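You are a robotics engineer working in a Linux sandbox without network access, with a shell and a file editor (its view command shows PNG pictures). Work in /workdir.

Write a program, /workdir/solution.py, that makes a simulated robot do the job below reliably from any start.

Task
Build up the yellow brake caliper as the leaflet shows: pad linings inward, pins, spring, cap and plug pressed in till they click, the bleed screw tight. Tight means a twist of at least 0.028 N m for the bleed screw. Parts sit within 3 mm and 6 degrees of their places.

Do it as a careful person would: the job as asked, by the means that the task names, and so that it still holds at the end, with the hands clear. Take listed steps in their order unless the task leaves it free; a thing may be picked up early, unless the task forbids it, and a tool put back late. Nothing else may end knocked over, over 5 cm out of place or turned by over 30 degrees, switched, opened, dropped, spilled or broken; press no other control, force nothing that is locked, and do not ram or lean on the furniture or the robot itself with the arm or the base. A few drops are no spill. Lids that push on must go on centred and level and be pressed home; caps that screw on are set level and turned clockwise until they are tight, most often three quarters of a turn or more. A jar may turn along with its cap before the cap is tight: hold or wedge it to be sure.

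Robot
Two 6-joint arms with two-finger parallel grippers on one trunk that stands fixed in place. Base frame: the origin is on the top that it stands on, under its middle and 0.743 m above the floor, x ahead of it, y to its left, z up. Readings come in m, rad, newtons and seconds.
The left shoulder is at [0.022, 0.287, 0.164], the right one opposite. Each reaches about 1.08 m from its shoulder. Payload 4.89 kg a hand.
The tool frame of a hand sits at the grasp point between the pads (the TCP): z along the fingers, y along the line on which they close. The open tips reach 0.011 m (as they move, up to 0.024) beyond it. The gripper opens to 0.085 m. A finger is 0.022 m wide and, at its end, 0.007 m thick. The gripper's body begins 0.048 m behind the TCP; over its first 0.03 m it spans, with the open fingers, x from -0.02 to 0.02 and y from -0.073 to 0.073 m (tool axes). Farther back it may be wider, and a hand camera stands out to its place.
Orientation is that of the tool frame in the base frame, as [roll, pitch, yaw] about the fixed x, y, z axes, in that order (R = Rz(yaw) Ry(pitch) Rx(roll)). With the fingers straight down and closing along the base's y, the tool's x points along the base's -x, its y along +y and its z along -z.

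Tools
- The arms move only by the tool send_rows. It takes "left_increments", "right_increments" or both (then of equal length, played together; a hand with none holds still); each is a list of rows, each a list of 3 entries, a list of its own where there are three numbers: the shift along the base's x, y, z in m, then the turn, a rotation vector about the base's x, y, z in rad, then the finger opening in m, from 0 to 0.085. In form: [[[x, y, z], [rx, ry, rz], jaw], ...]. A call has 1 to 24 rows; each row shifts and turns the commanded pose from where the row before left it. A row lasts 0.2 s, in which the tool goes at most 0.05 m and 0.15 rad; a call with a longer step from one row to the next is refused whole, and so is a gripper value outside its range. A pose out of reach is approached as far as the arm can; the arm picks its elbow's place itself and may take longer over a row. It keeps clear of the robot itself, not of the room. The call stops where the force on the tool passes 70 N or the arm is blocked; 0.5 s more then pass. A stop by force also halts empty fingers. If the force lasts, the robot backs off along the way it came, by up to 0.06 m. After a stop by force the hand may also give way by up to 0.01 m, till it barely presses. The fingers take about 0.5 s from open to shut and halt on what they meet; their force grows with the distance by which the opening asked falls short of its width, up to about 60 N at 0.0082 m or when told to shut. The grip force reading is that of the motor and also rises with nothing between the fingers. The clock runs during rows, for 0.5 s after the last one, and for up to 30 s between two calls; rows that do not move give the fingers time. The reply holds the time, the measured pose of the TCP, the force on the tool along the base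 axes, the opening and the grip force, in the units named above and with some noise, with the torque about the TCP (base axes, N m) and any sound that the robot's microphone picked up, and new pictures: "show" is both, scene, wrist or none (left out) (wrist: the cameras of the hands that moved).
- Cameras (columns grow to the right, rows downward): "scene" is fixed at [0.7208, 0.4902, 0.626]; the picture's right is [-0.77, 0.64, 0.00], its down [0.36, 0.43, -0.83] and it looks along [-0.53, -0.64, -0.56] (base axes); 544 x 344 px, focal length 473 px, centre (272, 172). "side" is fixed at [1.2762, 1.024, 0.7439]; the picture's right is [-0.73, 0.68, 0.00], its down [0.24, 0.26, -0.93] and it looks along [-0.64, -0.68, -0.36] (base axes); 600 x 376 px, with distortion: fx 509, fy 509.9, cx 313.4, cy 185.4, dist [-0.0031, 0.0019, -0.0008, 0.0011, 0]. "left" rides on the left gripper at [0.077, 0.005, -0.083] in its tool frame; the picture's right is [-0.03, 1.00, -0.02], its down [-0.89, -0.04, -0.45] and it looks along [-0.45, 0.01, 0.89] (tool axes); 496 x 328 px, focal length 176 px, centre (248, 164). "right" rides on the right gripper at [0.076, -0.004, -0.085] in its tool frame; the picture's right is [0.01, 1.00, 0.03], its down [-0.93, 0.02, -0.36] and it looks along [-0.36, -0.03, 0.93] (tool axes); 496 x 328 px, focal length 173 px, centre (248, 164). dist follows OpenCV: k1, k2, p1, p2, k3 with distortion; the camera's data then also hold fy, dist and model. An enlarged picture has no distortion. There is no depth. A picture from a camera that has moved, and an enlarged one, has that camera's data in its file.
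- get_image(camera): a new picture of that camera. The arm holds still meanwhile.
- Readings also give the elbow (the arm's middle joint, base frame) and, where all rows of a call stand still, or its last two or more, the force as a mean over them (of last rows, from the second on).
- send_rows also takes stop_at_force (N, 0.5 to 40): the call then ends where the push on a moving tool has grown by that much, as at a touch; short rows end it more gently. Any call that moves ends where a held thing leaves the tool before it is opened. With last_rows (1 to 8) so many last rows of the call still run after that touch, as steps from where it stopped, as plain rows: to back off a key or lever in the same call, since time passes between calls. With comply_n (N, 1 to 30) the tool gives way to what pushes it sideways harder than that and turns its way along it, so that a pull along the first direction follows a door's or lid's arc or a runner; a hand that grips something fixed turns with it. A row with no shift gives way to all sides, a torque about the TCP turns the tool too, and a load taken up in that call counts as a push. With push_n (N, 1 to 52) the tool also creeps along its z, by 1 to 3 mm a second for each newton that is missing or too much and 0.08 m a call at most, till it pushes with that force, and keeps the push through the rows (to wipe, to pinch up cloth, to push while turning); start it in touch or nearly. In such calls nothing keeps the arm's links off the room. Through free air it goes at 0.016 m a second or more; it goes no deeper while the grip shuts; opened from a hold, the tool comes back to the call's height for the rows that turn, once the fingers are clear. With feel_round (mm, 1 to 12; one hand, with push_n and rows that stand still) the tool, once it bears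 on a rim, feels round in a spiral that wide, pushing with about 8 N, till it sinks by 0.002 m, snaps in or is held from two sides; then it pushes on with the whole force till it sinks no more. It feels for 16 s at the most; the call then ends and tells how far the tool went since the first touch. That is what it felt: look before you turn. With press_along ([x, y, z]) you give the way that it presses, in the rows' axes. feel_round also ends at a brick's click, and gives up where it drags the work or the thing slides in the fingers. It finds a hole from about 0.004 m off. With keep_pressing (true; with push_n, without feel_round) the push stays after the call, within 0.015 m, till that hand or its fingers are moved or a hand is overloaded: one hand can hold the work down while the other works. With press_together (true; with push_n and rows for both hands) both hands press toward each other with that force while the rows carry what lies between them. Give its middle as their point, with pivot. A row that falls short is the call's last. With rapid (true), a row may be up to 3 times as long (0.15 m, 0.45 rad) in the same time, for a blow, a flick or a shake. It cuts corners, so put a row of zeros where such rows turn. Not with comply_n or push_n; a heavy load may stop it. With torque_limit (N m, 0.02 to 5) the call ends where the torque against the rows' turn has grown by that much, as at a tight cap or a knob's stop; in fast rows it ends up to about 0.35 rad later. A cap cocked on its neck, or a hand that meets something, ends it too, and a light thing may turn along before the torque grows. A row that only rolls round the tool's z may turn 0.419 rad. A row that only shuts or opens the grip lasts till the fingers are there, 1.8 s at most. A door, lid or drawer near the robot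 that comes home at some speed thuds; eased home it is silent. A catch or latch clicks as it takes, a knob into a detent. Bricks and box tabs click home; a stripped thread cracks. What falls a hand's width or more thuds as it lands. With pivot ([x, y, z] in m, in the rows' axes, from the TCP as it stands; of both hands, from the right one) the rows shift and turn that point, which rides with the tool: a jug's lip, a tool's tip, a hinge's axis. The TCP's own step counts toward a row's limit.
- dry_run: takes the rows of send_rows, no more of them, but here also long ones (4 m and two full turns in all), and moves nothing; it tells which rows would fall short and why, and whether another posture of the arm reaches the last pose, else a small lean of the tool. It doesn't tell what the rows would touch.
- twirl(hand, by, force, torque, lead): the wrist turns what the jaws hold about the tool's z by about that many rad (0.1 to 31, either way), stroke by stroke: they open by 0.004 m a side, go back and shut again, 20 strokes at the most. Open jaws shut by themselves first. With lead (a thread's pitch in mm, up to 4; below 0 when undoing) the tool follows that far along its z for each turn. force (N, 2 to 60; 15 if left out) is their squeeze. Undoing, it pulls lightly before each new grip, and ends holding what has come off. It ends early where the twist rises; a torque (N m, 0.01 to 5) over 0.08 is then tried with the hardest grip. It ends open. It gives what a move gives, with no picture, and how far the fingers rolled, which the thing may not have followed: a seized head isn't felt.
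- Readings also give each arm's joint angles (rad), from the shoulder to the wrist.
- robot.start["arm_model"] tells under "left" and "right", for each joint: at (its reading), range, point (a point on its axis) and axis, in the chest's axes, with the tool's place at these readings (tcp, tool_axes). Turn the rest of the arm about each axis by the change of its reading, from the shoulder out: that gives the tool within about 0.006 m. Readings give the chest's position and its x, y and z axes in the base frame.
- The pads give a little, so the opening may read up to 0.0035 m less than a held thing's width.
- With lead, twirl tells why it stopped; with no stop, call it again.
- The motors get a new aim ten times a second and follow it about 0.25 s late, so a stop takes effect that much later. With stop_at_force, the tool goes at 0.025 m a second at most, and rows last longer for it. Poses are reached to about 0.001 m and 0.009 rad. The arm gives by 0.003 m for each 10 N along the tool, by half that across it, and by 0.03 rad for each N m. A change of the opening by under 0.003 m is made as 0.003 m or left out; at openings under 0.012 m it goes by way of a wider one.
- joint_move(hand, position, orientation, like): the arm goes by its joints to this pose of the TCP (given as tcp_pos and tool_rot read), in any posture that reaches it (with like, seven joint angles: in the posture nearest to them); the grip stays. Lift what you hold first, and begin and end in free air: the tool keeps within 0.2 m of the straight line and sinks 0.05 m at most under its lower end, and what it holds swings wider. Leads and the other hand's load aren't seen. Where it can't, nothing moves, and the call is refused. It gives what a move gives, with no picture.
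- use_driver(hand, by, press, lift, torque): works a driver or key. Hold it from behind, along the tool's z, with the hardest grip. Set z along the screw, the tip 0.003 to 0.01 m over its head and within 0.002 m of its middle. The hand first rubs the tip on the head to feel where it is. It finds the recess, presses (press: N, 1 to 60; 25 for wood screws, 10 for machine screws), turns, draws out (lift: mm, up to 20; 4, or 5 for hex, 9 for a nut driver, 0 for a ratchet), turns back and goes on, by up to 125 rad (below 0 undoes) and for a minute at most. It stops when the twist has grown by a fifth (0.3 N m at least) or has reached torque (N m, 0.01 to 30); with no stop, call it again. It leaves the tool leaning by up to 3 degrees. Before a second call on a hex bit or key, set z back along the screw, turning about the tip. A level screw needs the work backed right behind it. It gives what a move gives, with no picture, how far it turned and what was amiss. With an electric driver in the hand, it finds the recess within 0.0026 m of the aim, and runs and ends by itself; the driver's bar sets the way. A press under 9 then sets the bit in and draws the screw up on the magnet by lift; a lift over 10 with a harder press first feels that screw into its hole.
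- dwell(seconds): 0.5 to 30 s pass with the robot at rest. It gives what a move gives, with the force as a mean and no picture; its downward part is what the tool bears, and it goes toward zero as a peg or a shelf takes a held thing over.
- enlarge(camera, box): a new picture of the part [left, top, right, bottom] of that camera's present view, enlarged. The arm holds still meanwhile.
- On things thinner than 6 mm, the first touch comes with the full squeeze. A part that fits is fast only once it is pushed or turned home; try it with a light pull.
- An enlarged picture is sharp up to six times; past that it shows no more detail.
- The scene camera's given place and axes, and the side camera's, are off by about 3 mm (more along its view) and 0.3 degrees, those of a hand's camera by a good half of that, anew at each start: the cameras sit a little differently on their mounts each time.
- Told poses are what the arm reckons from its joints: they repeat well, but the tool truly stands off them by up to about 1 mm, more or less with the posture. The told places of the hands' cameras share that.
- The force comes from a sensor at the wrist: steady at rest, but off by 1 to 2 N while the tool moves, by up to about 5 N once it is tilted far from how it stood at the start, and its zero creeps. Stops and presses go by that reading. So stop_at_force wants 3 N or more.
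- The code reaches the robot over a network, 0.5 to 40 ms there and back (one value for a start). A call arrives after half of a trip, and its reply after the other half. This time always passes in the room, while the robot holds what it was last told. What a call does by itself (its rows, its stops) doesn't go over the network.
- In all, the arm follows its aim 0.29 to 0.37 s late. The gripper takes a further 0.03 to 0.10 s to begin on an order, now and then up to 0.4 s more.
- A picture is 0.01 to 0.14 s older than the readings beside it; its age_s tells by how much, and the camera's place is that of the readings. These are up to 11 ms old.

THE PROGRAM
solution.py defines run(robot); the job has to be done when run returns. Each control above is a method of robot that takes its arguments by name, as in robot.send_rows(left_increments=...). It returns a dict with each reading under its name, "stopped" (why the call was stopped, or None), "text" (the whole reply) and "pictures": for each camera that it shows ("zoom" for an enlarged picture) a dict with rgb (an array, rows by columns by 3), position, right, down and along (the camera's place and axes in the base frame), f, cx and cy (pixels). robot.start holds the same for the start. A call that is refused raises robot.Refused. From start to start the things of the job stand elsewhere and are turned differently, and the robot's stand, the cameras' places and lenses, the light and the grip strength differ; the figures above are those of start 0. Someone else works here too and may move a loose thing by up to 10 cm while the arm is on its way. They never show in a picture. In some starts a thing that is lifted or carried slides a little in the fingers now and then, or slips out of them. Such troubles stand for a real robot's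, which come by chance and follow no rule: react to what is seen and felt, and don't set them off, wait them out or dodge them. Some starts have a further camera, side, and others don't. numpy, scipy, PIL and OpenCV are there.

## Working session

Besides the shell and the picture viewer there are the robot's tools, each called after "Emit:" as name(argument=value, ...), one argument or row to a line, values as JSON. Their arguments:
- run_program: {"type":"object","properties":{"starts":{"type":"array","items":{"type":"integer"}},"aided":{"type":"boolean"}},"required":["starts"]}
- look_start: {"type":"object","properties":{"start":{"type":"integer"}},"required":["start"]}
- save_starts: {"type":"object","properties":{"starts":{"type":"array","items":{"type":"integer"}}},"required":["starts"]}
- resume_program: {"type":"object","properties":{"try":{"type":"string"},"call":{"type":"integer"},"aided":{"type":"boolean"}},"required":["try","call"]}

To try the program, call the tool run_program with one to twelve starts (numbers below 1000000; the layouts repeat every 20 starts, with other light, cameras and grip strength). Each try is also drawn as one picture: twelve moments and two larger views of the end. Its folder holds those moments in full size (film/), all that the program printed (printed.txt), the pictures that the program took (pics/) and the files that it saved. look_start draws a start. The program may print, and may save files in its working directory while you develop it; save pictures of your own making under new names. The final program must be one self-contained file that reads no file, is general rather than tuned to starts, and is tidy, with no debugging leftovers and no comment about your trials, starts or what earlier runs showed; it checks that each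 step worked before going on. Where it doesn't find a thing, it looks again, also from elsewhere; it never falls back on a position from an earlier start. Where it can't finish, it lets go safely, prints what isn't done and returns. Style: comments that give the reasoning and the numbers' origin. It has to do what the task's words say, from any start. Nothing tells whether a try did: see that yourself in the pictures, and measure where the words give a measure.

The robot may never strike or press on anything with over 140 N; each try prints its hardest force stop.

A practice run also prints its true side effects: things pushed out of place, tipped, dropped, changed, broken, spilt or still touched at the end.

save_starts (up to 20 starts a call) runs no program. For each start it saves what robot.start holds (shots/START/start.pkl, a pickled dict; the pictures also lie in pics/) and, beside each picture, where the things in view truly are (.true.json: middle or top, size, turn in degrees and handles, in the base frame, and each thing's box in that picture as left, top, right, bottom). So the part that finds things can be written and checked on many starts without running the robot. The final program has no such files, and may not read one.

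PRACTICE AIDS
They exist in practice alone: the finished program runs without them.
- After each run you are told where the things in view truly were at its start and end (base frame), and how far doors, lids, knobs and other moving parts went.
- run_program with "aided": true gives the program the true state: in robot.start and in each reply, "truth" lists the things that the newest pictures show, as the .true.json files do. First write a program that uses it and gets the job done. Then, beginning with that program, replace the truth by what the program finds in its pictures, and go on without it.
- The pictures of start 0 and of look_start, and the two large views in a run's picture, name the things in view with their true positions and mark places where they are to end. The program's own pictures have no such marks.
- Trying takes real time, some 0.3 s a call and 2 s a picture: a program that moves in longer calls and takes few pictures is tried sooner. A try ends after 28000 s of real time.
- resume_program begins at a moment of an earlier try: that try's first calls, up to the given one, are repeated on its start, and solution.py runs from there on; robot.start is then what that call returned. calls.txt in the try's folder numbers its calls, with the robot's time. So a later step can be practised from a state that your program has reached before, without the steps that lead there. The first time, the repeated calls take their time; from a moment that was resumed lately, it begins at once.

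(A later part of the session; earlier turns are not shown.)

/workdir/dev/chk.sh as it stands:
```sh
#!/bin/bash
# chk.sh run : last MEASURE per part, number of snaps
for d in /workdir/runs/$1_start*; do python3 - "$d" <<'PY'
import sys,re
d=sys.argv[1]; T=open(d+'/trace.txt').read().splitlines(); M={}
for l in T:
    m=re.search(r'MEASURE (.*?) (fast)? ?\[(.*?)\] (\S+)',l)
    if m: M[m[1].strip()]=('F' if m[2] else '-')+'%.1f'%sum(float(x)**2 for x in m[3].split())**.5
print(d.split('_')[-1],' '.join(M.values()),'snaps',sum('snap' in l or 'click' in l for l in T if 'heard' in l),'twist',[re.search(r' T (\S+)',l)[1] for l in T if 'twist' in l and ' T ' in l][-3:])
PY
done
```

Emit:
run_program(
  starts=[333,334,335,336,337,338,339,340,341,342,343,344],
)

```text
start 333: the program ran to its end; ended at 594 s after 468 calls; force stops 0; side effects: none; picture: runs/060_start333/film.png
truly, at the start (base frame, m): caliper pad middle [0.17, 0.236, 0.042], turned 77.0 degrees; caliper pad middle [0.235, 0.222, 0.042], turned 77.0 degrees; pad pin middle [0.127, -0.155, 0.024], turned -126.0 degrees; pad pin middle [0.1, -0.194, 0.024], turned -126.0 degrees; pad spring middle [0.337, 0.197, 0.006], turned -103.0 degrees; inlet plug middle [0.083, -0.3, 0.014], turned 51.0 degrees; leaflet middle [0.404, -0.134, 0.117], turned -74.0 degrees; brake cleaner can middle [0.629, 0.516, 0.093], turned -87.0 degrees
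truly, at the end (base frame, m): caliper pad middle [0.158, 0.053, 0.061], turned -95.0 degrees; caliper pad middle [0.121, 0.056, 0.061], turned 85.0 degrees; pad pin middle [0.136, 0.078, 0.088], turned -95.0 degrees; pad pin middle [0.132, 0.032, 0.088], turned -95.0 degrees; pad spring middle [0.14, 0.055, 0.098], turned -95.0 degrees; bleed screw middle [0.179, -0.002, 0.099], turned -62.0 degrees; dust cap middle [0.179, -0.002, 0.111], turned 115.0 degrees; inlet plug middle [0.188, 0.104, 0.096], turned 80.0 degrees
real 736 s, cpu 85, 108 pictures, 225 MB

start 334: the program ran to its end; ended at 524 s after 427 calls; force stops 0; side effects: none; picture: runs/060_start334/film.png
truly, at the start (base frame, m): caliper pad middle [0.523, -0.248, 0.049], turned 66.0 degrees; caliper pad middle [0.462, -0.221, 0.049], turned 66.0 degrees; pad pin middle [0.419, 0.177, 0.031], turned 60.0 degrees; pad pin middle [0.443, 0.218, 0.031], turned 60.0 degrees; pad spring middle [0.378, -0.22, 0.013], turned 101.0 degrees; bleed screw middle [0.424, 0.284, 0.023], turned -19.0 degrees; dust cap middle [0.494, 0.238, 0.026], turned 46.0 degrees; inlet plug middle [0.448, 0.325, 0.021], turned 86.0 degrees; pad rack middle [0.493, -0.235, 0.014], turned 66.0 degrees; small parts block middle [0.45, 0.242, 0.016], turned 60.0 degrees
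truly, at the end (base frame, m): caliper pad middle [0.451, -0.026, 0.068], turned 93.0 degrees; caliper pad middle [0.487, -0.026, 0.068], turned -88.0 degrees; pad pin middle [0.476, -0.048, 0.095], turned 92.0 degrees; pad pin middle [0.475, -0.003, 0.095], turned 92.0 degrees; pad spring middle [0.469, -0.026, 0.105], turned 92.0 degrees; bleed screw middle [0.423, 0.026, 0.106], turned 167.0 degrees; dust cap middle [0.423, 0.026, 0.118], turned 47.0 degrees; inlet plug middle [0.427, -0.081, 0.103], turned 58.0 degrees
real 690 s, cpu 73, 100 pictures, 221 MB

start 335: the program ran to its end; ended at 478 s after 281 calls; force stops 0; side effects: none; picture: runs/060_start335/film.png
truly, at the start (base frame, m): caliper pad middle [0.393, -0.305, 0.05], turned 78.0 degrees; caliper pad middle [0.327, -0.29, 0.05], turned 78.0 degrees; pad pin middle [0.404, 0.104, 0.032], turned 60.0 degrees; pad pin middle [0.428, 0.146, 0.032], turned 60.0 degrees; pad spring middle [0.227, -0.276, 0.013], turned 74.0 degrees; bleed screw middle [0.41, 0.213, 0.024], turned 74.0 degrees; dust cap middle [0.462, 0.183, 0.027], turned -84.0 degrees; inlet plug middle [0.434, 0.255, 0.021], turned -110.0 degrees; small parts block middle [0.436, 0.17, 0.016], turned 60.0 degrees; pad rack middle [0.36, -0.298, 0.014], turned 78.0 degrees; leaflet middle [0.208, 0.006, 0.127], turned 89.0 degrees
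truly, at the end (base frame, m): caliper pad middle [0.392, -0.114, 0.069], turned 89.0 degrees; caliper pad middle [0.275, -0.264, 0.021], turned 11.0 degrees; pad pin middle [0.404, 0.104, 0.032], turned 60.0 degrees; pad pin middle [0.428, 0.146, 0.032], turned 60.0 degrees; pad spring middle [0.22, -0.276, 0.013], turned 82.0 degrees; bleed screw middle [0.41, 0.213, 0.024], turned 74.0 degrees; dust cap middle [0.462, 0.183, 0.027], turned -84.0 degrees; inlet plug middle [0.434, 0.255, 0.021], turned -110.0 degrees
back pad: stopped in row 5 (right hand): the held thing left the tool; the commanded pose is now the measured one
front pad: stopped in row 18 (left hand): the held thing left the tool; the commanded pose is now the measured one
front pad: neither hand has room to take it
front pad: neither hand has room to take it
front pad: neither hand has room to take it
Stopped: the front pad could not be put in. Not fitted: front pad, first pin, second pin, spring, bleed screw, inlet plug, dust cap
real 801 s, cpu 262, 126 pictures, 266 MB

start 336: the program ran to its end; ended at 551 s after 434 calls; force stops 0; side effects: none; picture: runs/060_start336/film.png
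truly, at the start (base frame, m): caliper pad middle [0.461, -0.414, 0.044], turned 76.0 degrees; caliper pad middle [0.394, -0.397, 0.044], turned 76.0 degrees; pad pin middle [0.508, 0.031, 0.026], turned 62.0 degrees; pad pin middle [0.531, 0.074, 0.026], turned 62.0 degrees; pad spring middle [0.293, -0.36, 0.007], turned 102.0 degrees; bleed screw middle [0.51, 0.142, 0.018], turned -51.0 degrees; dust cap middle [0.555, 0.09, 0.021], turned 157.0 degrees; inlet plug middle [0.534, 0.185, 0.015], turned 0.0 degrees; pad rack middle [0.428, -0.406, 0.008], turned 76.0 degrees; small parts block middle [0.537, 0.099, 0.01], turned 62.0 degrees; leaflet middle [0.217, -0.005, 0.129], turned 75.0 degrees
truly, at the end (base frame, m): caliper pad middle [0.47, -0.152, 0.064], turned 84.0 degrees; caliper pad middle [0.508, -0.155, 0.064], turned -97.0 degrees; pad pin middle [0.493, -0.177, 0.092], turned 83.0 degrees; pad pin middle [0.498, -0.13, 0.092], turned 83.0 degrees; pad spring middle [0.489, -0.153, 0.102], turned 83.0 degrees; bleed screw middle [0.451, -0.093, 0.103], turned -87.0 degrees; dust cap middle [0.451, -0.093, 0.116], turned 134.0 degrees; inlet plug middle [0.437, -0.202, 0.1], turned -38.0 degrees
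real 644 s, cpu 70, 100 pictures, 224 MB

start 337: the program ran to its end; ended at 565 s after 430 calls; force stops 0; side effects: none; picture: runs/060_start337/film.png
truly, at the start (base frame, m): caliper pad middle [0.534, -0.303, 0.047], turned 113.0 degrees; caliper pad middle [0.473, -0.328, 0.047], turned 113.0 degrees; pad pin middle [0.524, 0.083, 0.029], turned 121.0 degrees; pad pin middle [0.5, 0.123, 0.029], turned 121.0 degrees; pad spring middle [0.271, -0.294, 0.011], turned 126.0 degrees; bleed screw middle [0.435, 0.139, 0.022], turned 71.0 degrees; dust cap middle [0.495, 0.155, 0.024], turned -11.0 degrees; inlet plug middle [0.411, 0.179, 0.019], turned -136.0 degrees; small parts block middle [0.483, 0.14, 0.014], turned 121.0 degrees; leaflet middle [0.225, 0.054, 0.123], turned 86.0 degrees; pad rack middle [0.503, -0.315, 0.012], turned 113.0 degrees
truly, at the end (base frame, m): caliper pad middle [0.453, -0.094, 0.065], turned 94.0 degrees; caliper pad middle [0.49, -0.091, 0.065], turned -85.0 degrees; pad pin middle [0.476, -0.07, 0.092], turned 95.0 degrees; pad pin middle [0.479, -0.115, 0.092], turned 94.0 degrees; pad spring middle [0.471, -0.093, 0.102], turned 95.0 degrees; bleed screw middle [0.424, -0.044, 0.103], turned 130.0 degrees; dust cap middle [0.424, -0.044, 0.115], turned -39.0 degrees; inlet plug middle [0.433, -0.149, 0.1], turned -163.0 degrees
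real 699 s, cpu 82, 107 pictures, 231 MB

start 338: the program ran to its end; ended at 546 s after 425 calls; force stops 0; side effects: none; picture: runs/060_start338/film.png
truly, at the start (base frame, m): caliper pad middle [0.525, -0.376, 0.04], turned -81.0 degrees; caliper pad middle [0.46, -0.386, 0.04], turned -81.0 degrees; pad pin middle [0.546, 0.103, 0.023], turned 75.0 degrees; pad pin middle [0.558, 0.148, 0.023], turned 75.0 degrees; pad spring middle [0.332, -0.355, 0.005], turned 94.0 degrees; bleed screw middle [0.524, 0.206, 0.015], turned -67.0 degrees; dust cap middle [0.595, 0.198, 0.018], turned -100.0 degrees; inlet plug middle [0.537, 0.251, 0.013], turned -65.0 degrees; pad rack middle [0.493, -0.38, 0.006], turned 99.0 degrees; small parts block middle [0.559, 0.172, 0.008], turned 75.0 degrees; leaflet middle [0.299, -0.012, 0.12], turned 80.0 degrees
truly, at the end (base frame, m): caliper pad middle [0.517, -0.149, 0.059], turned -94.0 degrees; caliper pad middle [0.479, -0.146, 0.059], turned 86.0 degrees; pad pin middle [0.503, -0.171, 0.086], turned 86.0 degrees; pad pin middle [0.506, -0.126, 0.086], turned 86.0 degrees; pad spring middle [0.498, -0.148, 0.095], turned 86.0 degrees; bleed screw middle [0.459, -0.093, 0.096], turned 32.0 degrees; dust cap middle [0.459, -0.093, 0.108], turned -115.0 degrees; inlet plug middle [0.452, -0.197, 0.094], turned -113.0 degrees
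spring: stopped in row 5 (left hand): the held thing left the tool; the commanded pose is now the measured one
real 734 s, cpu 105, 109 pictures, 229 MB

start 339: the program ran to its end; ended at 691 s after 522 calls; force stops 0; side effects: none; picture: runs/060_start339/film.png
truly, at the start (base frame, m): caliper pad middle [0.123, 0.279, 0.046], turned 81.0 degrees; caliper pad middle [0.189, 0.269, 0.046], turned 81.0 degrees; pad pin middle [0.115, -0.146, 0.028], turned -126.0 degrees; pad pin middle [0.088, -0.185, 0.028], turned -126.0 degrees; pad spring middle [0.263, 0.106, 0.01], turned -94.0 degrees; bleed screw middle [0.099, -0.251, 0.021], turned -116.0 degrees; dust cap middle [0.031, -0.193, 0.023], turned 76.0 degrees; leaflet middle [0.423, -0.178, 0.131], turned -110.0 degrees; brake cleaner can middle [0.643, 0.477, 0.111], turned -88.0 degrees; pad rack middle [0.155, 0.276, 0.012], turned -99.0 degrees
truly, at the end (base frame, m): caliper pad middle [0.122, 0.032, 0.065], turned 84.0 degrees; caliper pad middle [0.159, 0.028, 0.065], turned -96.0 degrees; pad pin middle [0.137, 0.053, 0.092], turned -96.0 degrees; pad pin middle [0.132, 0.008, 0.092], turned -96.0 degrees; pad spring middle [0.14, 0.03, 0.101], turned -96.0 degrees; bleed screw middle [0.178, -0.027, 0.102], turned 90.0 degrees; dust cap middle [0.178, -0.027, 0.114], turned 100.0 degrees; inlet plug middle [0.189, 0.078, 0.1], turned 159.0 degrees
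spring: it is no longer where it was seen
real 849 s, cpu 113, 114 pictures, 229 MB

start 340: the program ran to its end; ended at 563 s after 422 calls; force stops 0; side effects: none; picture: runs/060_start340/film.png
truly, at the start (base frame, m): caliper pad middle [0.265, -0.225, 0.045], turned -86.0 degrees; caliper pad middle [0.201, -0.229, 0.045], turned -86.0 degrees; pad pin middle [0.221, 0.107, 0.028], turned 101.0 degrees; pad pin middle [0.212, 0.152, 0.028], turned 101.0 degrees; pad spring middle [0.107, -0.207, 0.01], turned 99.0 degrees; bleed screw middle [0.157, 0.189, 0.02], turned -94.0 degrees; dust cap middle [0.242, 0.215, 0.023], turned 118.0 degrees; inlet plug middle [0.149, 0.234, 0.018], turned -12.0 degrees
truly, at the end (base frame, m): caliper pad middle [0.182, -0.048, 0.063], turned -88.0 degrees; caliper pad middle [0.146, -0.05, 0.063], turned 93.0 degrees; pad pin middle [0.171, -0.07, 0.09], turned 92.0 degrees; pad pin middle [0.169, -0.026, 0.09], turned 92.0 degrees; pad spring middle [0.164, -0.048, 0.099], turned 92.0 degrees; bleed screw middle [0.12, 0.002, 0.1], turned -96.0 degrees; dust cap middle [0.12, 0.002, 0.112], turned 105.0 degrees; inlet plug middle [0.124, -0.102, 0.097], turned -20.0 degrees
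real 682 s, cpu 85, 103 pictures, 227 MB

start 341: the program ran to its end; ended at 512 s after 396 calls; force stops 0; side effects: none; picture: runs/060_start341/film.png
truly, at the start (base frame, m): caliper pad middle [0.505, -0.252, 0.044], turned 100.0 degrees; caliper pad middle [0.437, -0.264, 0.044], turned 100.0 degrees; pad pin middle [0.455, 0.154, 0.026], turned 91.0 degrees; pad pin middle [0.455, 0.203, 0.026], turned 91.0 degrees; pad spring middle [0.358, -0.312, 0.007], turned 87.0 degrees; bleed screw middle [0.404, 0.251, 0.018], turned 59.0 degrees; dust cap middle [0.471, 0.238, 0.021], turned 76.0 degrees; inlet plug middle [0.403, 0.3, 0.015], turned -172.0 degrees; pad rack middle [0.471, -0.258, 0.008], turned 100.0 degrees; small parts block middle [0.448, 0.227, 0.01], turned 91.0 degrees
truly, at the end (base frame, m): caliper pad middle [0.52, -0.05, 0.064], turned -83.0 degrees; caliper pad middle [0.483, -0.054, 0.064], turned 97.0 degrees; pad pin middle [0.51, -0.075, 0.092], turned 97.0 degrees; pad pin middle [0.505, -0.028, 0.092], turned 97.0 degrees; pad spring middle [0.502, -0.052, 0.102], turned 97.0 degrees; bleed screw middle [0.45, -0.003, 0.103], turned 13.0 degrees; dust cap middle [0.45, -0.003, 0.115], turned 69.0 degrees; inlet plug middle [0.463, -0.112, 0.1], turned -167.0 degrees
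real 636 s, cpu 73, 95 pictures, 223 MB

start 342: the program ran to its end; ended at 776 s after 658 calls; force stops 0; side effects: none; picture: runs/060_start342/film.png
truly, at the start (base frame, m): caliper pad middle [0.452, -0.355, 0.044], turned 127.0 degrees; caliper pad middle [0.399, -0.395, 0.044], turned 127.0 degrees; pad pin middle [0.564, 0.041, 0.026], turned 125.0 degrees; pad pin middle [0.537, 0.08, 0.026], turned 125.0 degrees; pad spring middle [0.376, -0.259, 0.008], turned 113.0 degrees; bleed screw middle [0.47, 0.092, 0.019], turned 55.0 degrees; dust cap middle [0.506, 0.131, 0.021], turned 46.0 degrees; inlet plug middle [0.443, 0.131, 0.016], turned 153.0 degrees; small parts block middle [0.519, 0.097, 0.011], turned 125.0 degrees; pad rack middle [0.426, -0.375, 0.009], turned 127.0 degrees; leaflet middle [0.175, -0.053, 0.12], turned 88.0 degrees
truly, at the end (base frame, m): caliper pad middle [0.449, -0.153, 0.063], turned 91.0 degrees; caliper pad middle [0.487, -0.152, 0.063], turned -89.0 degrees; pad pin middle [0.474, -0.175, 0.09], turned 91.0 degrees; pad pin middle [0.474, -0.13, 0.09], turned 91.0 degrees; pad spring middle [0.468, -0.152, 0.1], turned 91.0 degrees; bleed screw middle [0.423, -0.1, 0.101], turned 103.0 degrees; dust cap middle [0.423, -0.1, 0.113], turned 16.0 degrees; inlet plug middle [0.425, -0.207, 0.098], turned 119.0 degrees
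first pin: it slipped out of the fingers
first pin: it slipped out of the fingers
first pin: it slipped out of the fingers
first pin: it slipped out of the fingers
first pin: it slipped out of the fingers
second pin: it slipped out of the fingers
second pin: it slipped out of the fingers
second pin: it slipped out of the fingers
real 902 s, cpu 117, 141 pictures, 231 MB

start 343: the program ran to its end; ended at 615 s after 472 calls; force stops 0; side effects: none; picture: runs/060_start343/film.png
truly, at the start (base frame, m): caliper pad middle [0.066, 0.225, 0.047], turned -52.0 degrees; caliper pad middle [0.12, 0.266, 0.047], turned -52.0 degrees; pad pin middle [0.129, -0.152, 0.029], turned -78.0 degrees; pad pin middle [0.139, -0.2, 0.029], turned -78.0 degrees; pad spring middle [0.265, 0.158, 0.01], turned -86.0 degrees; bleed screw middle [0.198, -0.237, 0.021], turned -24.0 degrees; dust cap middle [0.107, -0.25, 0.024], turned -46.0 degrees; inlet plug middle [0.208, -0.285, 0.018], turned -5.0 degrees; leaflet middle [0.494, 0.128, 0.13], turned -103.0 degrees; pad rack middle [0.093, 0.245, 0.012], turned -52.0 degrees
truly, at the end (base frame, m): caliper pad middle [0.113, 0.049, 0.066], turned 95.0 degrees; caliper pad middle [0.152, 0.053, 0.066], turned -85.0 degrees; pad pin middle [0.128, 0.027, 0.094], turned -85.0 degrees; pad pin middle [0.125, 0.073, 0.094], turned -85.0 degrees; pad spring middle [0.132, 0.051, 0.104], turned -85.0 degrees; bleed screw middle [0.182, 0.0, 0.105], turned -68.0 degrees; dust cap middle [0.182, 0.0, 0.118], turned -24.0 degrees; inlet plug middle [0.172, 0.109, 0.102], turned 21.0 degrees
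real 782 s, cpu 93, 108 pictures, 226 MB

start 344: the program ran to its end; ended at 624 s after 435 calls; force stops 0; side effects: none; picture: runs/060_start344/film.png
truly, at the start (base frame, m): caliper pad middle [0.182, -0.267, 0.045], turned -98.0 degrees; caliper pad middle [0.116, -0.258, 0.045], turned -98.0 degrees; pad pin middle [0.095, 0.166, 0.028], turned 97.0 degrees; pad pin middle [0.089, 0.213, 0.028], turned 97.0 degrees; pad spring middle [0.03, -0.254, 0.009], turned 91.0 degrees; bleed screw middle [0.035, 0.254, 0.02], turned -29.0 degrees; dust cap middle [0.128, 0.26, 0.022], turned 99.0 degrees; inlet plug middle [0.029, 0.301, 0.017], turned -125.0 degrees; pad rack middle [0.149, -0.263, 0.01], turned 82.0 degrees
truly, at the end (base frame, m): caliper pad middle [0.154, -0.041, 0.064], turned -86.0 degrees; caliper pad middle [0.116, -0.043, 0.064], turned 93.0 degrees; pad pin middle [0.143, -0.064, 0.091], turned 93.0 degrees; pad pin middle [0.14, -0.019, 0.091], turned 93.0 degrees; pad spring middle [0.135, -0.042, 0.101], turned 93.0 degrees; bleed screw middle [0.089, 0.009, 0.102], turned -149.0 degrees; dust cap middle [0.089, 0.009, 0.114], turned 100.0 degrees; inlet plug middle [0.095, -0.097, 0.099], turned -159.0 degrees
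spring: it is no longer where it was seen
real 788 s, cpu 104, 104 pictures, 232 MB
```

```bash
cd /workdir && dev/chk.sh 060; f=runs/060_start342/trace.txt; n=$(grep -n "PLAN first pin" $f | head -1 | cut -d: -f1); sed -n "$n,\$p" $f | grep -v "fit#\| way " | sed "s/'head pan, tilt': \[[^]]*\]//; s/the force on the tool changed.*went//" | cut -c1-170 | head -70
```

```text
start333 -0.6 -0.1 F0.1 F0.1 F0.2 F0.3 F0.3 F1.0 snaps 5 twist ['0.15', '0.15', '0.15']
start334 -0.8 -1.1 F0.4 F1.0 F0.1 F0.1 F0.1 F0.6 snaps 5 twist ['0.09', '0.08', '0.09']
start335 -0.5 snaps 0 twist []
start336 -0.6 -0.2 F0.9 F0.4 F0.1 F0.0 F0.1 F0.4 snaps 5 twist ['0.19', '0.19', '0.19']
start337 -0.2 -1.1 F0.4 F0.1 F0.1 F0.1 F0.1 F0.5 snaps 5 twist ['0.09', '0.09', '0.09']
start338 -0.9 -1.2 F0.6 F0.3 F0.1 F0.0 F0.2 F0.5 snaps 5 twist ['0.16', '0.16', '0.15']
start339 -0.7 -0.4 F0.1 F0.3 F0.2 F0.3 F0.1 F0.3 snaps 5 twist ['0.12', '0.12', '0.12']
start340 -0.8 -0.9 F0.7 F0.3 F0.1 F0.1 F0.1 F0.6 snaps 5 twist ['0.17', '0.16', '0.17']
start341 -0.5 -0.6 F0.4 F0.4 F0.2 F0.1 F0.2 F0.5 snaps 5 twist ['0.13', '0.12', '0.12']
start342 -0.7 -0.4 F0.5 F0.3 F0.2 F0.1 F0.2 F0.6 snaps 5 twist ['0.1', '0.09', '0.09']
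start343 -1.1 -0.5 F0.2 F0.2 F0.1 F0.3 F0.1 F0.4 snaps 5 twist ['0.17', '0.17', '0.16']
start344 -0.9 -0.6 F0.3 F0.3 F0.1 F0.2 F0.2 F0.2 snaps 5 twist ['0.11', '0.11', '0.12']
 109.4 PLAN first pin left   lean 0 cost 0.12 short 0.000 [[0.37, 0.63, 0.04, 0.96], [0.73, 0.74, 0.11, 0.76]]
 118.8 take travel l 16  [592.2, 60.6, 92.2] F [0.1, -0.4, 0.2] gap 18.7 0.1 
 119.9 take settle l 2  [595.7, 63.2, 67.8] F [0.2, -0.2, 0.3] gap 18.7 0.1 
 121.5 attempt take l 1 {'stop_at_force': 7.0} [601.0, 66.8, 43.2] F [0.0, -0.9, 0.2] gap 18.7 0.1 
 122.4 take settle l 1  [599.9, 65.3, 43.5] F [0.4, -0.7, 0.4] gap 18.7 0.0 
 123.2 take settle l 1  [600.0, 65.4, 43.5] F [0.2, -0.5, 0.4] gap 18.7 0.0 
 124.0 take settle l 1  [601.1, 66.6, 43.1] F [0.3, -0.5, 0.1] gap 18.7 0.0 
 124.8 take settle l 1  [601.1, 66.6, 43.1] F [0.2, -0.8, 0.2] gap 18.7 0.0 
 125.7 take settle l 1  [600.0, 66.4, 43.1] F [0.3, -0.7, -0.1] gap 18.7 0.1 
 126.9 shut_on grip l 1  [600.1, 66.4, 44.0] F [0.2, -0.6, 0.1] gap 9.4 21.5 
 127.7 shut_on grip l 1  [600.1, 66.4, 44.0] F [0.2, -0.6, 0.0] gap 9.4 22.1 
 129.3 carry_in lift l 5  [600.1, 66.1, 78.6] F [-0.3, -0.7, -0.9] gap 9.4 22.0 
 132.3 carry_in travel l 11  [600.9, -172.9, 139.8] F [0.1, -0.1, -0.1] gap 9.4 22.7 
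 133.6 attempt carry_in l 1 {'stop_at_force': 7.0} [601.1, -172.8, 122.9] F [-0.1, -0.1, 0.2] gap 9.4 21.5 
 135.4 attempt carry_in l 1 {'stop_at_force': 7.0} [600.8, -172.0, 106.9] F [0.0, -0.3, 0.1] gap 9.4 22.0 
 136.3 carry_in settle l 1  [600.8, -172.1, 107.0] F [0.0, -0.3, -0.1] gap 9.4 21.7 
 137.1 carry_in settle l 1  [600.8, -172.1, 107.0] F [0.2, -0.3, 0.1] gap 9.4 21.4 
 137.9 carry_in settle l 1  [601.2, -172.8, 105.9] F [0.2, -0.4, 0.2] gap 9.4 22.5 
 138.7 carry_in settle l 1  [601.3, -172.6, 106.7] F [-0.1, 0.0, -0.2] gap 9.4 22.0 
 139.8 slide tare l 2  [601.0, -171.8, 106.6] F [-0.1, -0.2, -0.1] gap 9.4 21.3 
 144.0 carry_in slide l 18 {'stop_at_force': 13.0} [520.5, -173.6, 107.3] F [10.8, -0.3, -0.1] gap 5.8 13.7 
 144.8 let_go ease l 1  [520.4, -173.8, 107.0] F [5.9, 0.6, 0.5] gap 5.8 13.9 
 145.6 let_go ease l 1  [520.4, -173.9, 106.9] F [1.2, -0.4, -0.4] gap 5.8 13.9 
 146.6 let_go grip l 1  [520.4, -173.9, 106.8] F [0.4, -0.4, -0.1] gap 18.7 0.1 
 148.1 put_away let_go l 4  [508.8, -174.1, 155.3] F [0.2, 0.0, -0.2] gap 18.7 0.0 
 148.1 PRINT first pin: it slipped out of the fingers
 149.8 go_over travel l 3  [512.1, -175.0, 184.5] F [0.2, 0.3, 0.1] gap 18.7 0.1 
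 149.8 PLAN first pin left begun  lean 1 cost 0.00 short 0.000 [[0.7, 0.76, 0.11, 0.73], [0.73, 0.74, 0.11, 0.75]]
 154.8 take travel l 3  [557.7, -172.5, 157.3] F [-0.1, -0.1, 0.3] gap 18.7 0.1 
 155.8 take settle l 2  [558.5, -172.0, 131.4] F [0.0, 0.0, 0.5] gap 18.7 0.0 
 157.4 attempt take l 1 {'stop_at_force': 7.0} [557.7, -172.4, 106.5] F [0.0, 0.3, 0.4] gap 18.7 0.0 
 158.6 shut_on grip l 1  [557.7, -171.9, 106.7] F [0.9, -1.0, 0.5] gap 9.4 22.3 
 159.5 shut_on grip l 1  [557.7, -171.9, 106.7] F [1.7, -2.0, 0.5] gap 9.4 23.1 
 160.3 straighten settle l 1  [557.8, -172.9, 106.4] F [2.2, 0.1, 0.3] gap 9.4 22.5 
 161.3 slide tare l 2  [557.9, -172.9, 106.3] F [0.8, 0.0, 0.3] gap 9.4 22.0 
 163.7 attempt slide l 9 {'stop_at_force': 13.0} [520.5, -174.0, 106.6] F [8.9, -1.0, 0.4] gap 5.8 14.1 
 164.5 let_go ease l 1  [520.5, -174.3, 106.5] F [5.5, 0.3, 0.3] gap 5.8 13.5 
 166.0 let_go grip l 1  [520.5, -174.3, 106.5] F [0.4, 0.1, 0.2] gap 18.7 0.1 
 167.4 put_away let_go l 4  [518.5, -174.1, 156.0] F [0.1, 0.1, 0.1] gap 18.7 0.0 
 167.4 PRINT first pin: it slipped out of the fingers
 168.9 go_over travel l 2  [510.1, -175.0, 185.3] F [0.5, 0.2, 0.1] gap 18.7 0.1 
 168.9 PLAN first pin left begun  lean 0 cost 0.00 short 0.000 [[0.7, 0.76, 0.11, 0.72], [0.73, 0.74, 0.11, 0.75]]
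 173.4 take travel l 3  [556.9, -173.5, 155.8] F [-0.4, -0.1, 0.6] gap 18.7 0.0 
 174.4 take settle l 2  [557.7, -173.3, 131.7] F [-0.2, 0.1, 0.2] gap 18.7 0.1 
 176.1 attempt take l 1 {'stop_at_force': 7.0} [557.7, -173.3, 105.7] F [0.0, -0.1, 0.4] gap 18.7 0.1 
 177.3 shut_on grip l 1  [557.7, -173.3, 105.7] F [0.0, 0.2, 0.5] gap 9.4 21.8 
 178.1 shut_on grip l 1  [557.7, -173.3, 105.7] F [0.1, 0.2, 0.4] gap 9.4 22.5 
 179.2 slide tare l 2  [557.7, -173.3, 105.7] F [0.1, 0.2, 0.5] gap 9.4 22.1 
 181.4 attempt slide l 8 {'stop_at_force': 13.0} [521.0, -173.8, 106.6] F [8.5, -0.4, 0.5] gap 5.8 14.2 
 182.2 let_go ease l 1  [520.9, -174.0, 106.4] F [4.2, 1.2, 0.8] gap 5.0 13.8 
 183.6 let_go grip l 1  [520.9, -174.0, 106.4] F [0.3, 0.2, 0.2] gap 18.7 0.1 
 185.1 put_away let_go l 4  [519.1, -174.2, 155.9] F [-0.2, 0.2, 0.4] gap 18.7 0.2 
 185.1 PRINT first pin: it slipped out of the fingers
 186.6 go_over travel l 2  [510.4, -175.7, 184.7] F [0.0, 0.2, 0.0] gap 18.7 0.1 
 186.6 PLAN first pin left begun  lean 0 cost 0.00 short 0.000 [[0.7, 0.76, 0.11, 0.73], [0.73, 0.74, 0.11, 0.75]]
 191.4 take travel l 3  [557.8, -172.3, 155.4] F [-0.5, 0.8, 0.7] gap 18.7 0.0 
 192.4 take settle l 2  [557.1, -172.9, 131.1] F [-0.1, 0.4, 0.5] gap 18.7 0.1 
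 194.1 attempt take l 1 {'stop_at_force': 7.0} [558.0, -173.0, 105.6] F [-0.4, 0.1, 0.4] gap 18.7 0.1 
 195.3 shut_on grip l 1  [558.0, -173.0, 105.6] F [-0.0, 0.2, 0.6] gap 9.4 21.6 
 196.1 shut_on grip l 1  [558.0, -173.0, 105.6] F [0.0, 0.3, 0.6] gap 9.4 21.9 
 197.1 slide tare l 2  [558.0, -173.0, 105.6] F [0.1, 0.3, 0.6] gap 9.4 22.2 
 199.3 attempt slide l 8 {'stop_at_force': 13.0} [522.0, -173.6, 106.4] F [8.5, -0.5, 0.4] gap 5.8 14.0 
 200.2 let_go ease l 1  [521.9, -174.0, 106.1] F [2.6, 1.1, 0.9] gap 5.0 13.4 
 201.2 let_go grip l 1  [520.9, -174.3, 105.8] F [0.5, 0.6, 0.3] gap 18.7 0.1 
 202.6 put_away let_go l 4  [520.7, -173.9, 155.9] F [-0.1, 0.1, -0.1] gap 18.7 0.0 
 202.6 PRINT first pin: it slipped out of the fingers
 204.0 go_over travel l 2  [510.5, -175.0, 184.7] F [-0.3, 0.0, 0.4] gap 18.7 0.1 
 204.0 PLAN first pin left begun  lean 1 cost 0.00 short 0.000 [[0.7, 0.76, 0.11, 0.73], [0.73, 0.74, 0.11, 0.75]]
 208.7 take travel l 3  [557.4, -173.4, 155.0] F [-0.2, 0.7, 0.1] gap 18.7 0.0 
 209.7 take settle l 2  [557.9, -172.2, 131.2] F [-0.2, 0.7, 0.4] gap 18.7 0.0 
```

```bash
cd /workdir && f=runs/060_start335/trace.txt; grep "PRINT\|PLAN\|as_fallen" $f | cut -c1-140 | head -20;  n=$(grep -n "PRINT front pad: stopped" $f | head -1 | cut -d: -f1); sed -n "$n,\$p" $f | grep "PAD" | awk '{for(i=1;i<=NF;i++) if($i~/^m0/) print $i,$0}' | sort -r | head -5 | cut -c1-150
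```

```text
  11.8 PLAN back pad right   lean 0 cost 0.00 short 0.000 [[-0.05, 0.32, 0.09, -1.4], [0.45, 0.43, 0.11, -1.1]]
  60.7 PRINT back pad: stopped in row 5 (right hand): the held thing left the tool; the commanded pose is now the measured one
  62.4 PLAN back pad left   lean 0 cost 0.00 short 0.000 [[0.98, 0.78, 0.09, -0.8], [0.81, 0.61, 0.11, -0.78]]
 115.3 PLAN front pad left   lean 0 cost 0.00 short 0.000 [[1.04, 0.74, 0.1, -0.75], [0.75, 0.64, 0.12, 2.31]]
 136.0 PRINT front pad: stopped in row 18 (left hand): the held thing left the tool; the commanded pose is now the measured one
 159.8  fit#215 as_fallen PAD [267.2, -226.9, 17.0] [-90.0, 0.0, 10.4] s1.017 d[-2.5, -0.7, -0.2] m0.33 n1486 ['le53', 'le54']
 184.9  fit#302 as_fallen PAD [272.8, -225.2, 15.3] [90.0, 0.0, -169.4] s1.017 d[3.4, -0.8, 0.4] m0.43 n716 ['le60', 'le61']
 184.9 PRINT front pad: neither hand has room to take it
 212.6  fit#365 as_fallen PAD [273.3, -225.9, 15.4] [90.0, 0.0, -170.2] s1.017 d[0.3, 0.8, 0.5] m0.44 n645 ['le65', 'le66']
 212.6 PRINT front pad: neither hand has room to take it
 244.7  fit#452 as_fallen PAD [273.3, -226.0, 15.4] [90.0, 0.0, -169.9] s1.017 d[0.3, -0.2, 0.5] m0.45 n644 ['le72', 'le73']
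 270.5  fit#539 as_fallen PAD [242.8, -272.5, 14.9] [90.0, -0.0, -74.5] s1.017 d[1.7, 0.2, 0.0] m0.32 n551 ['le79', 'le80']
 297.5  fit#644 as_fallen PAD [234.9, -267.3, 26.4] [90.0, -0.0, -82.7] s1.017 d[0.4, -1.3, 0.0] m0.22 n632 ['le89', 'le90']
 331.6  fit#726 as_fallen PAD [284.3, -299.6, 14.9] [90.0, -0.0, 7.1] s1.017 d[0.5, 1.1, 0.0] m0.20 n576 ['le95', 'le96']
 354.1  fit#813 as_fallen PAD [268.3, -226.4, 14.9] [90.0, 0.0, -166.1] s1.017 d[-2.3, -1.9, 0.0] m0.25 n536 ['le102', 'le103']
 379.8  fit#895 as_fallen PAD [651.3, 316.1, 14.9] [90.0, 0.0, 179.2] s1.017 d[0.4, 0.8, -0.0] m0.13 n582 ['le111', 'le112']
 402.0  fit#977 as_fallen PAD [-27.1, 48.8, 75.6] [0.0, -0.0, 44.0] s1.017 d[-0.5, 0.1, 0.0] m0.22 n624 ['ri117', 'ri118']
 454.6  fit#1064 as_fallen PAD [268.2, -228.5, 5.3] [-90.0, 0.0, 9.4] s1.017 d[1.6, -1.0, 0.1] m0.35 n1122 ['le124', 'le125']
 454.6 PRINT front pad: neither hand has room to take it
 454.6 PRINT Stopped: the front pad could not be put in. Not fitted: front pad, first pin, second pin, spring, bleed screw, inlet plug, dust
m0.68  225.7  fit#392 match_among PAD [273.0, -225.8, 14.9] [90.0, -0.0, -169.7] s1.017 d[-1.3, -1.5, -0.0] m0.68 n237 ['le70']
m0.68  212.6  fit#345 <lambda> PAD [272.0, -226.7, 17.1] [98.4, 21.5, -168.3] s1.017 d[1.0, -0.4, -2.5] m0.68 n830 ['le65', 'le66']
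m0.68  212.6  fit#344 <lambda> PAD [271.9, -226.6, 16.8] [98.4, 21.0, -168.2] s1.017 d[-0.2, 0.7, 5.0] m0.68 n829 ['le65', 'le66']
m0.67  244.7  fit#441 <lambda> PAD [272.2, -226.4, 15.9] [98.5, 20.1, -168.1] s1.017 d[-1.1, -0.1, 11.9] m0.67 n827 ['le72', 'le73']
m0.67  244.7  fit#431 <lambda> PAD [272.2, -226.5, 16.2] [98.3, 20.4, -168.2] s1.017 d[-0.1, -0.0, 4.4] m0.67 n828 ['le72', 'le73']
```

```bash
cd /workdir && f=runs/060_start342/trace.txt; n=$(grep -n "PLAN first pin" $f | head -1 | cut -d: -f1); m=$(grep -n "PLAN spring" $f | head -1 | cut -d: -f1); sed -n "$n,${m}p" $f | grep "slide l\|slide r\|press\|PLAN\|MEASURE\|thumb" | sed "s/'head pan, tilt': \[[^]]*\]//; s/the force on the tool changed.*went//" | cut -c1-150 | tail -42; sed -n "$n,${m}p" $f | grep "PIN" | awk '{t=$1; for(i=1;i<=NF;i++) if($i~/^m0/ && $i>b[t]) {b[t]=$i; l[t]=$0}} END{for(t in l) print l[t]}' | sort -n | cut -c1-110 | head -12; grep CALIPER $f | tail -1 | cut -c1-100
```

```text
 265.0 is_seated thumb_home l 2 {'stop_at_force': 7.0} [566.6, -173.1, 106.8] F [-0.1, -0.2, -0.2] gap 0.0 26.0 
 266.0 thumb_home tare l 2  [566.6, -173.1, 107.0] F [-0.2, -0.1, 0.1] gap 0.0 25.7 
 268.3 thumb_home press l 2 {'stop_at_force': 35} [530.1, -172.9, 107.3] F [14.5, -0.7, 0.0] gap 0.0 21.5 
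 269.1 thumb_home press l 1  [528.5, -173.2, 107.3] F [16.4, -1.0, -0.2] gap 0.0 22.1 {'heard': 'snap'}
 269.9 press ease l 1  [528.8, -173.7, 106.9] F [7.7, 0.2, 0.6] gap 0.0 21.6 
 270.7 press ease l 1  [528.6, -173.8, 106.8] F [2.7, 0.1, 0.1] gap 0.0 21.7 
 271.6 is_seated thumb_home l 1  [532.2, -174.2, 106.5] F [-0.5, -0.3, -0.1] gap 0.0 25.5 
 273.0 is_seated thumb_home l 4  [521.0, -174.9, 155.6] F [-0.4, 0.0, -0.4] gap 0.0 25.2 
 274.0 thumb_home grip l 1  [521.0, -174.9, 155.6] F [-0.3, -0.3, -0.4] gap 18.7 0.2 
 274.0 MEASURE first pin fast [-0.1  0.4  0.3] 0.4
 274.0 PLAN second pin left   lean 0 cost 0.00 short 0.000 [[0.32, 0.59, 0.04, 0.92], [0.69, 0.7, 0.11, 0.71]]
 300.7 carry_in slide l 17 {'stop_at_force': 13.0} [520.7, -128.1, 106.5] F [8.6, -1.2, -0.5] gap 5.8 13.7 
 305.5 PLAN second pin left begun  lean 0 cost 0.00 short 0.000 [[0.65, 0.73, 0.11, 0.68], [0.68, 0.7, 0.11, 0.71]]
 323.0 attempt slide l 9 {'stop_at_force': 13.0} [519.3, -127.6, 106.9] F [8.8, -0.1, 0.2] gap 5.8 14.3 
 328.3 PLAN second pin left begun  lean 0 cost 0.00 short 0.000 [[0.65, 0.73, 0.11, 0.68], [0.68, 0.7, 0.11, 0.71]]
 347.0 attempt slide l 8 {'stop_at_force': 13.0} [526.4, -128.2, 106.8] F [-3.6, -0.6, 0.2] gap 5.8 29.5 {'stopped': "stopped in row 8 (left hand): th
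 351.8 PLAN second pin left begun  lean 1 cost 0.12 short 0.000 [[0.65, 0.73, 0.11, 0.67], [0.69, 0.7, 0.11, 0.71]]
 364.6 attempt slide l 9 {'stop_at_force': 13.0} [542.2, -127.3, 106.6] F [-3.8, -0.1, -1.0] gap 9.4 21.9 {'stopped': "stopped in row 6 (left hand): t
 366.3 attempt press l 1 {'stop_at_force': 35} [521.5, -127.5, 107.8] F [10.5, -1.6, -0.4] gap 5.8 14.3 
 367.1 attempt press l 1  [519.5, -127.6, 107.7] F [10.6, -0.6, -0.5] gap 5.8 13.8 
 367.9 attempt press l 1  [516.9, -128.0, 108.0] F [13.3, -0.8, -0.2] gap 5.8 14.1 
 368.8 attempt press l 1  [516.9, -128.0, 108.0] F [20.1, -1.2, -1.3] gap 5.8 13.9 
 369.6 attempt press l 1  [516.8, -128.0, 108.0] F [27.2, -3.5, -2.0] gap 5.8 13.9 
 370.4 attempt press l 1  [516.7, -128.0, 108.0] F [32.7, -2.4, -2.2] gap 5.8 14.3 
 371.2 attempt press l 1  [516.6, -127.9, 108.1] F [42.5, -4.2, -3.6] gap 5.8 14.5 
 372.0 attempt press l 1  [516.5, -127.9, 108.1] F [47.3, -2.1, -2.2] gap 5.8 14.0 
 372.9 attempt press l 1  [516.4, -127.9, 108.2] F [56.2, -3.6, -3.9] gap 5.8 13.7 
 373.7 press ease l 1  [516.7, -128.1, 108.1] F [19.4, 7.2, 5.2] gap 5.8 14.0 
 374.5 press ease l 1  [517.0, -128.4, 107.7] F [6.9, 2.9, 4.1] gap 5.8 13.8 
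 375.3 press ease l 1  [517.1, -128.5, 107.5] F [4.3, 1.9, 3.2] gap 5.8 14.6 
 376.1 press ease l 1  [517.0, -128.0, 107.3] F [3.3, -0.9, 1.1] gap 5.8 14.3 
 378.6 MEASURE second pin  [  0.5 -38.   -0.2] 0.3
 383.3 is_seated thumb_home l 2  [557.6, -127.3, 155.5] F [-0.8, 0.4, -0.1] gap 0.0 25.8 
 385.9 is_seated thumb_home l 2 {'stop_at_force': 7.0} [566.6, -127.6, 107.0] F [-0.7, -0.3, 0.1] gap 0.0 25.8 
 386.9 thumb_home tare l 2  [566.6, -127.5, 106.9] F [-0.5, -0.3, 0.3] gap 0.0 25.7 
 389.2 thumb_home press l 2 {'stop_at_force': 35} [527.6, -128.3, 107.6] F [10.2, 0.0, -0.1] gap 0.0 21.8 {'heard': 'snap'}
 390.0 press ease l 1  [527.8, -128.7, 107.4] F [3.5, 0.6, 0.2] gap 0.0 22.0 
 390.9 is_seated thumb_home l 1  [530.8, -128.0, 106.9] F [-0.7, 0.0, 0.4] gap 0.0 26.2 
 392.3 is_seated thumb_home l 4  [520.6, -128.4, 155.7] F [0.2, -0.1, -0.4] gap 0.0 25.8 
 393.3 thumb_home grip l 1  [520.6, -128.4, 155.7] F [-0.1, -0.1, -0.2] gap 18.7 0.1 
 393.3 MEASURE second pin fast [-0.2  0.1  0.2] 0.1
 399.6 PLAN spring left   lean 0 cost 0.00 short 0.000 [[0.95, 0.74, 0.03, 1.37], [0.76, 0.69, 0.12, 0.78]]
 118.8  fit#119 match_among PIN [592.5, 60.8, 26.2] [0.0, -0.0, -146.2] s0.998 d[-0.2, -0.6, -0.0] m0.61 n234 
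 133.6  fit#124 see_in_hand PIN [12.8, -0.1, 14.7] [-180.0, 12.2, -0.2] s0.998 d[-0.2, -0.1, -0.7] m0.76 n474 
 149.8  fit#144 settled PIN [546.7, -172.5, 90.2] [-0.0, 0.5, -178.1] s0.998 d[-1.8, 0.5, 0.5] m0.77 n303 ['le
 168.9  fit#179 settled PIN [546.2, -173.6, 89.7] [-0.0, 0.1, -178.9] s0.998 d[-2.1, -0.3, 0.1] m0.77 n307 ['l
 186.6  fit#214 settled PIN [546.0, -173.2, 89.5] [-0.1, -0.2, -178.4] s0.998 d[-2.4, 0.2, -0.2] m0.76 n306 ['
 204.0  fit#248 settled PIN [545.5, -172.9, 89.1] [-0.2, -0.5, -178.4] s0.998 d[2.2, 0.3, 2.3] m0.76 n304 ['le
 225.5  fit#282 settled PIN [545.5, -173.0, 89.4] [-0.0, -0.3, -178.5] s0.998 d[2.2, 0.2, -0.3] m0.78 n304 ['l
 257.5  fit#323 settled PIN [544.8, -173.1, 90.1] [-0.1, 0.4, -178.6] s0.998 d[1.5, 0.1, 0.4] m0.81 n509 ['le7
 274.0  fit#344 settled PIN [508.1, -174.4, 90.1] [-0.0, 0.4, -178.7] s0.998 d[-0.4, -0.1, 0.3] m0.80 n374 ['l
 282.8  fit#382 match_among PIN [565.5, 100.0, 26.2] [0.0, 0.0, -146.1] s0.998 d[-0.1, -0.5, -0.0] m0.66 n224 
 293.8  fit#387 see_in_hand PIN [12.3, -0.3, 16.1] [-179.8, 0.1, -0.3] s0.998 d[0.6, -0.3, -0.8] m0.78 n521 ['
 305.5  fit#405 settled PIN [545.5, -127.2, 89.3] [-0.1, -0.4, -178.5] s0.998 d[2.9, 0.1, -0.4] m0.81 n313 ['l
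 769.9  fit#664 close_look CALIPER [468.9, -151.0, -4.8] [0.1, -0.0, 91.3] s0.998 d[0.4, 0.4, 0.4] m
```

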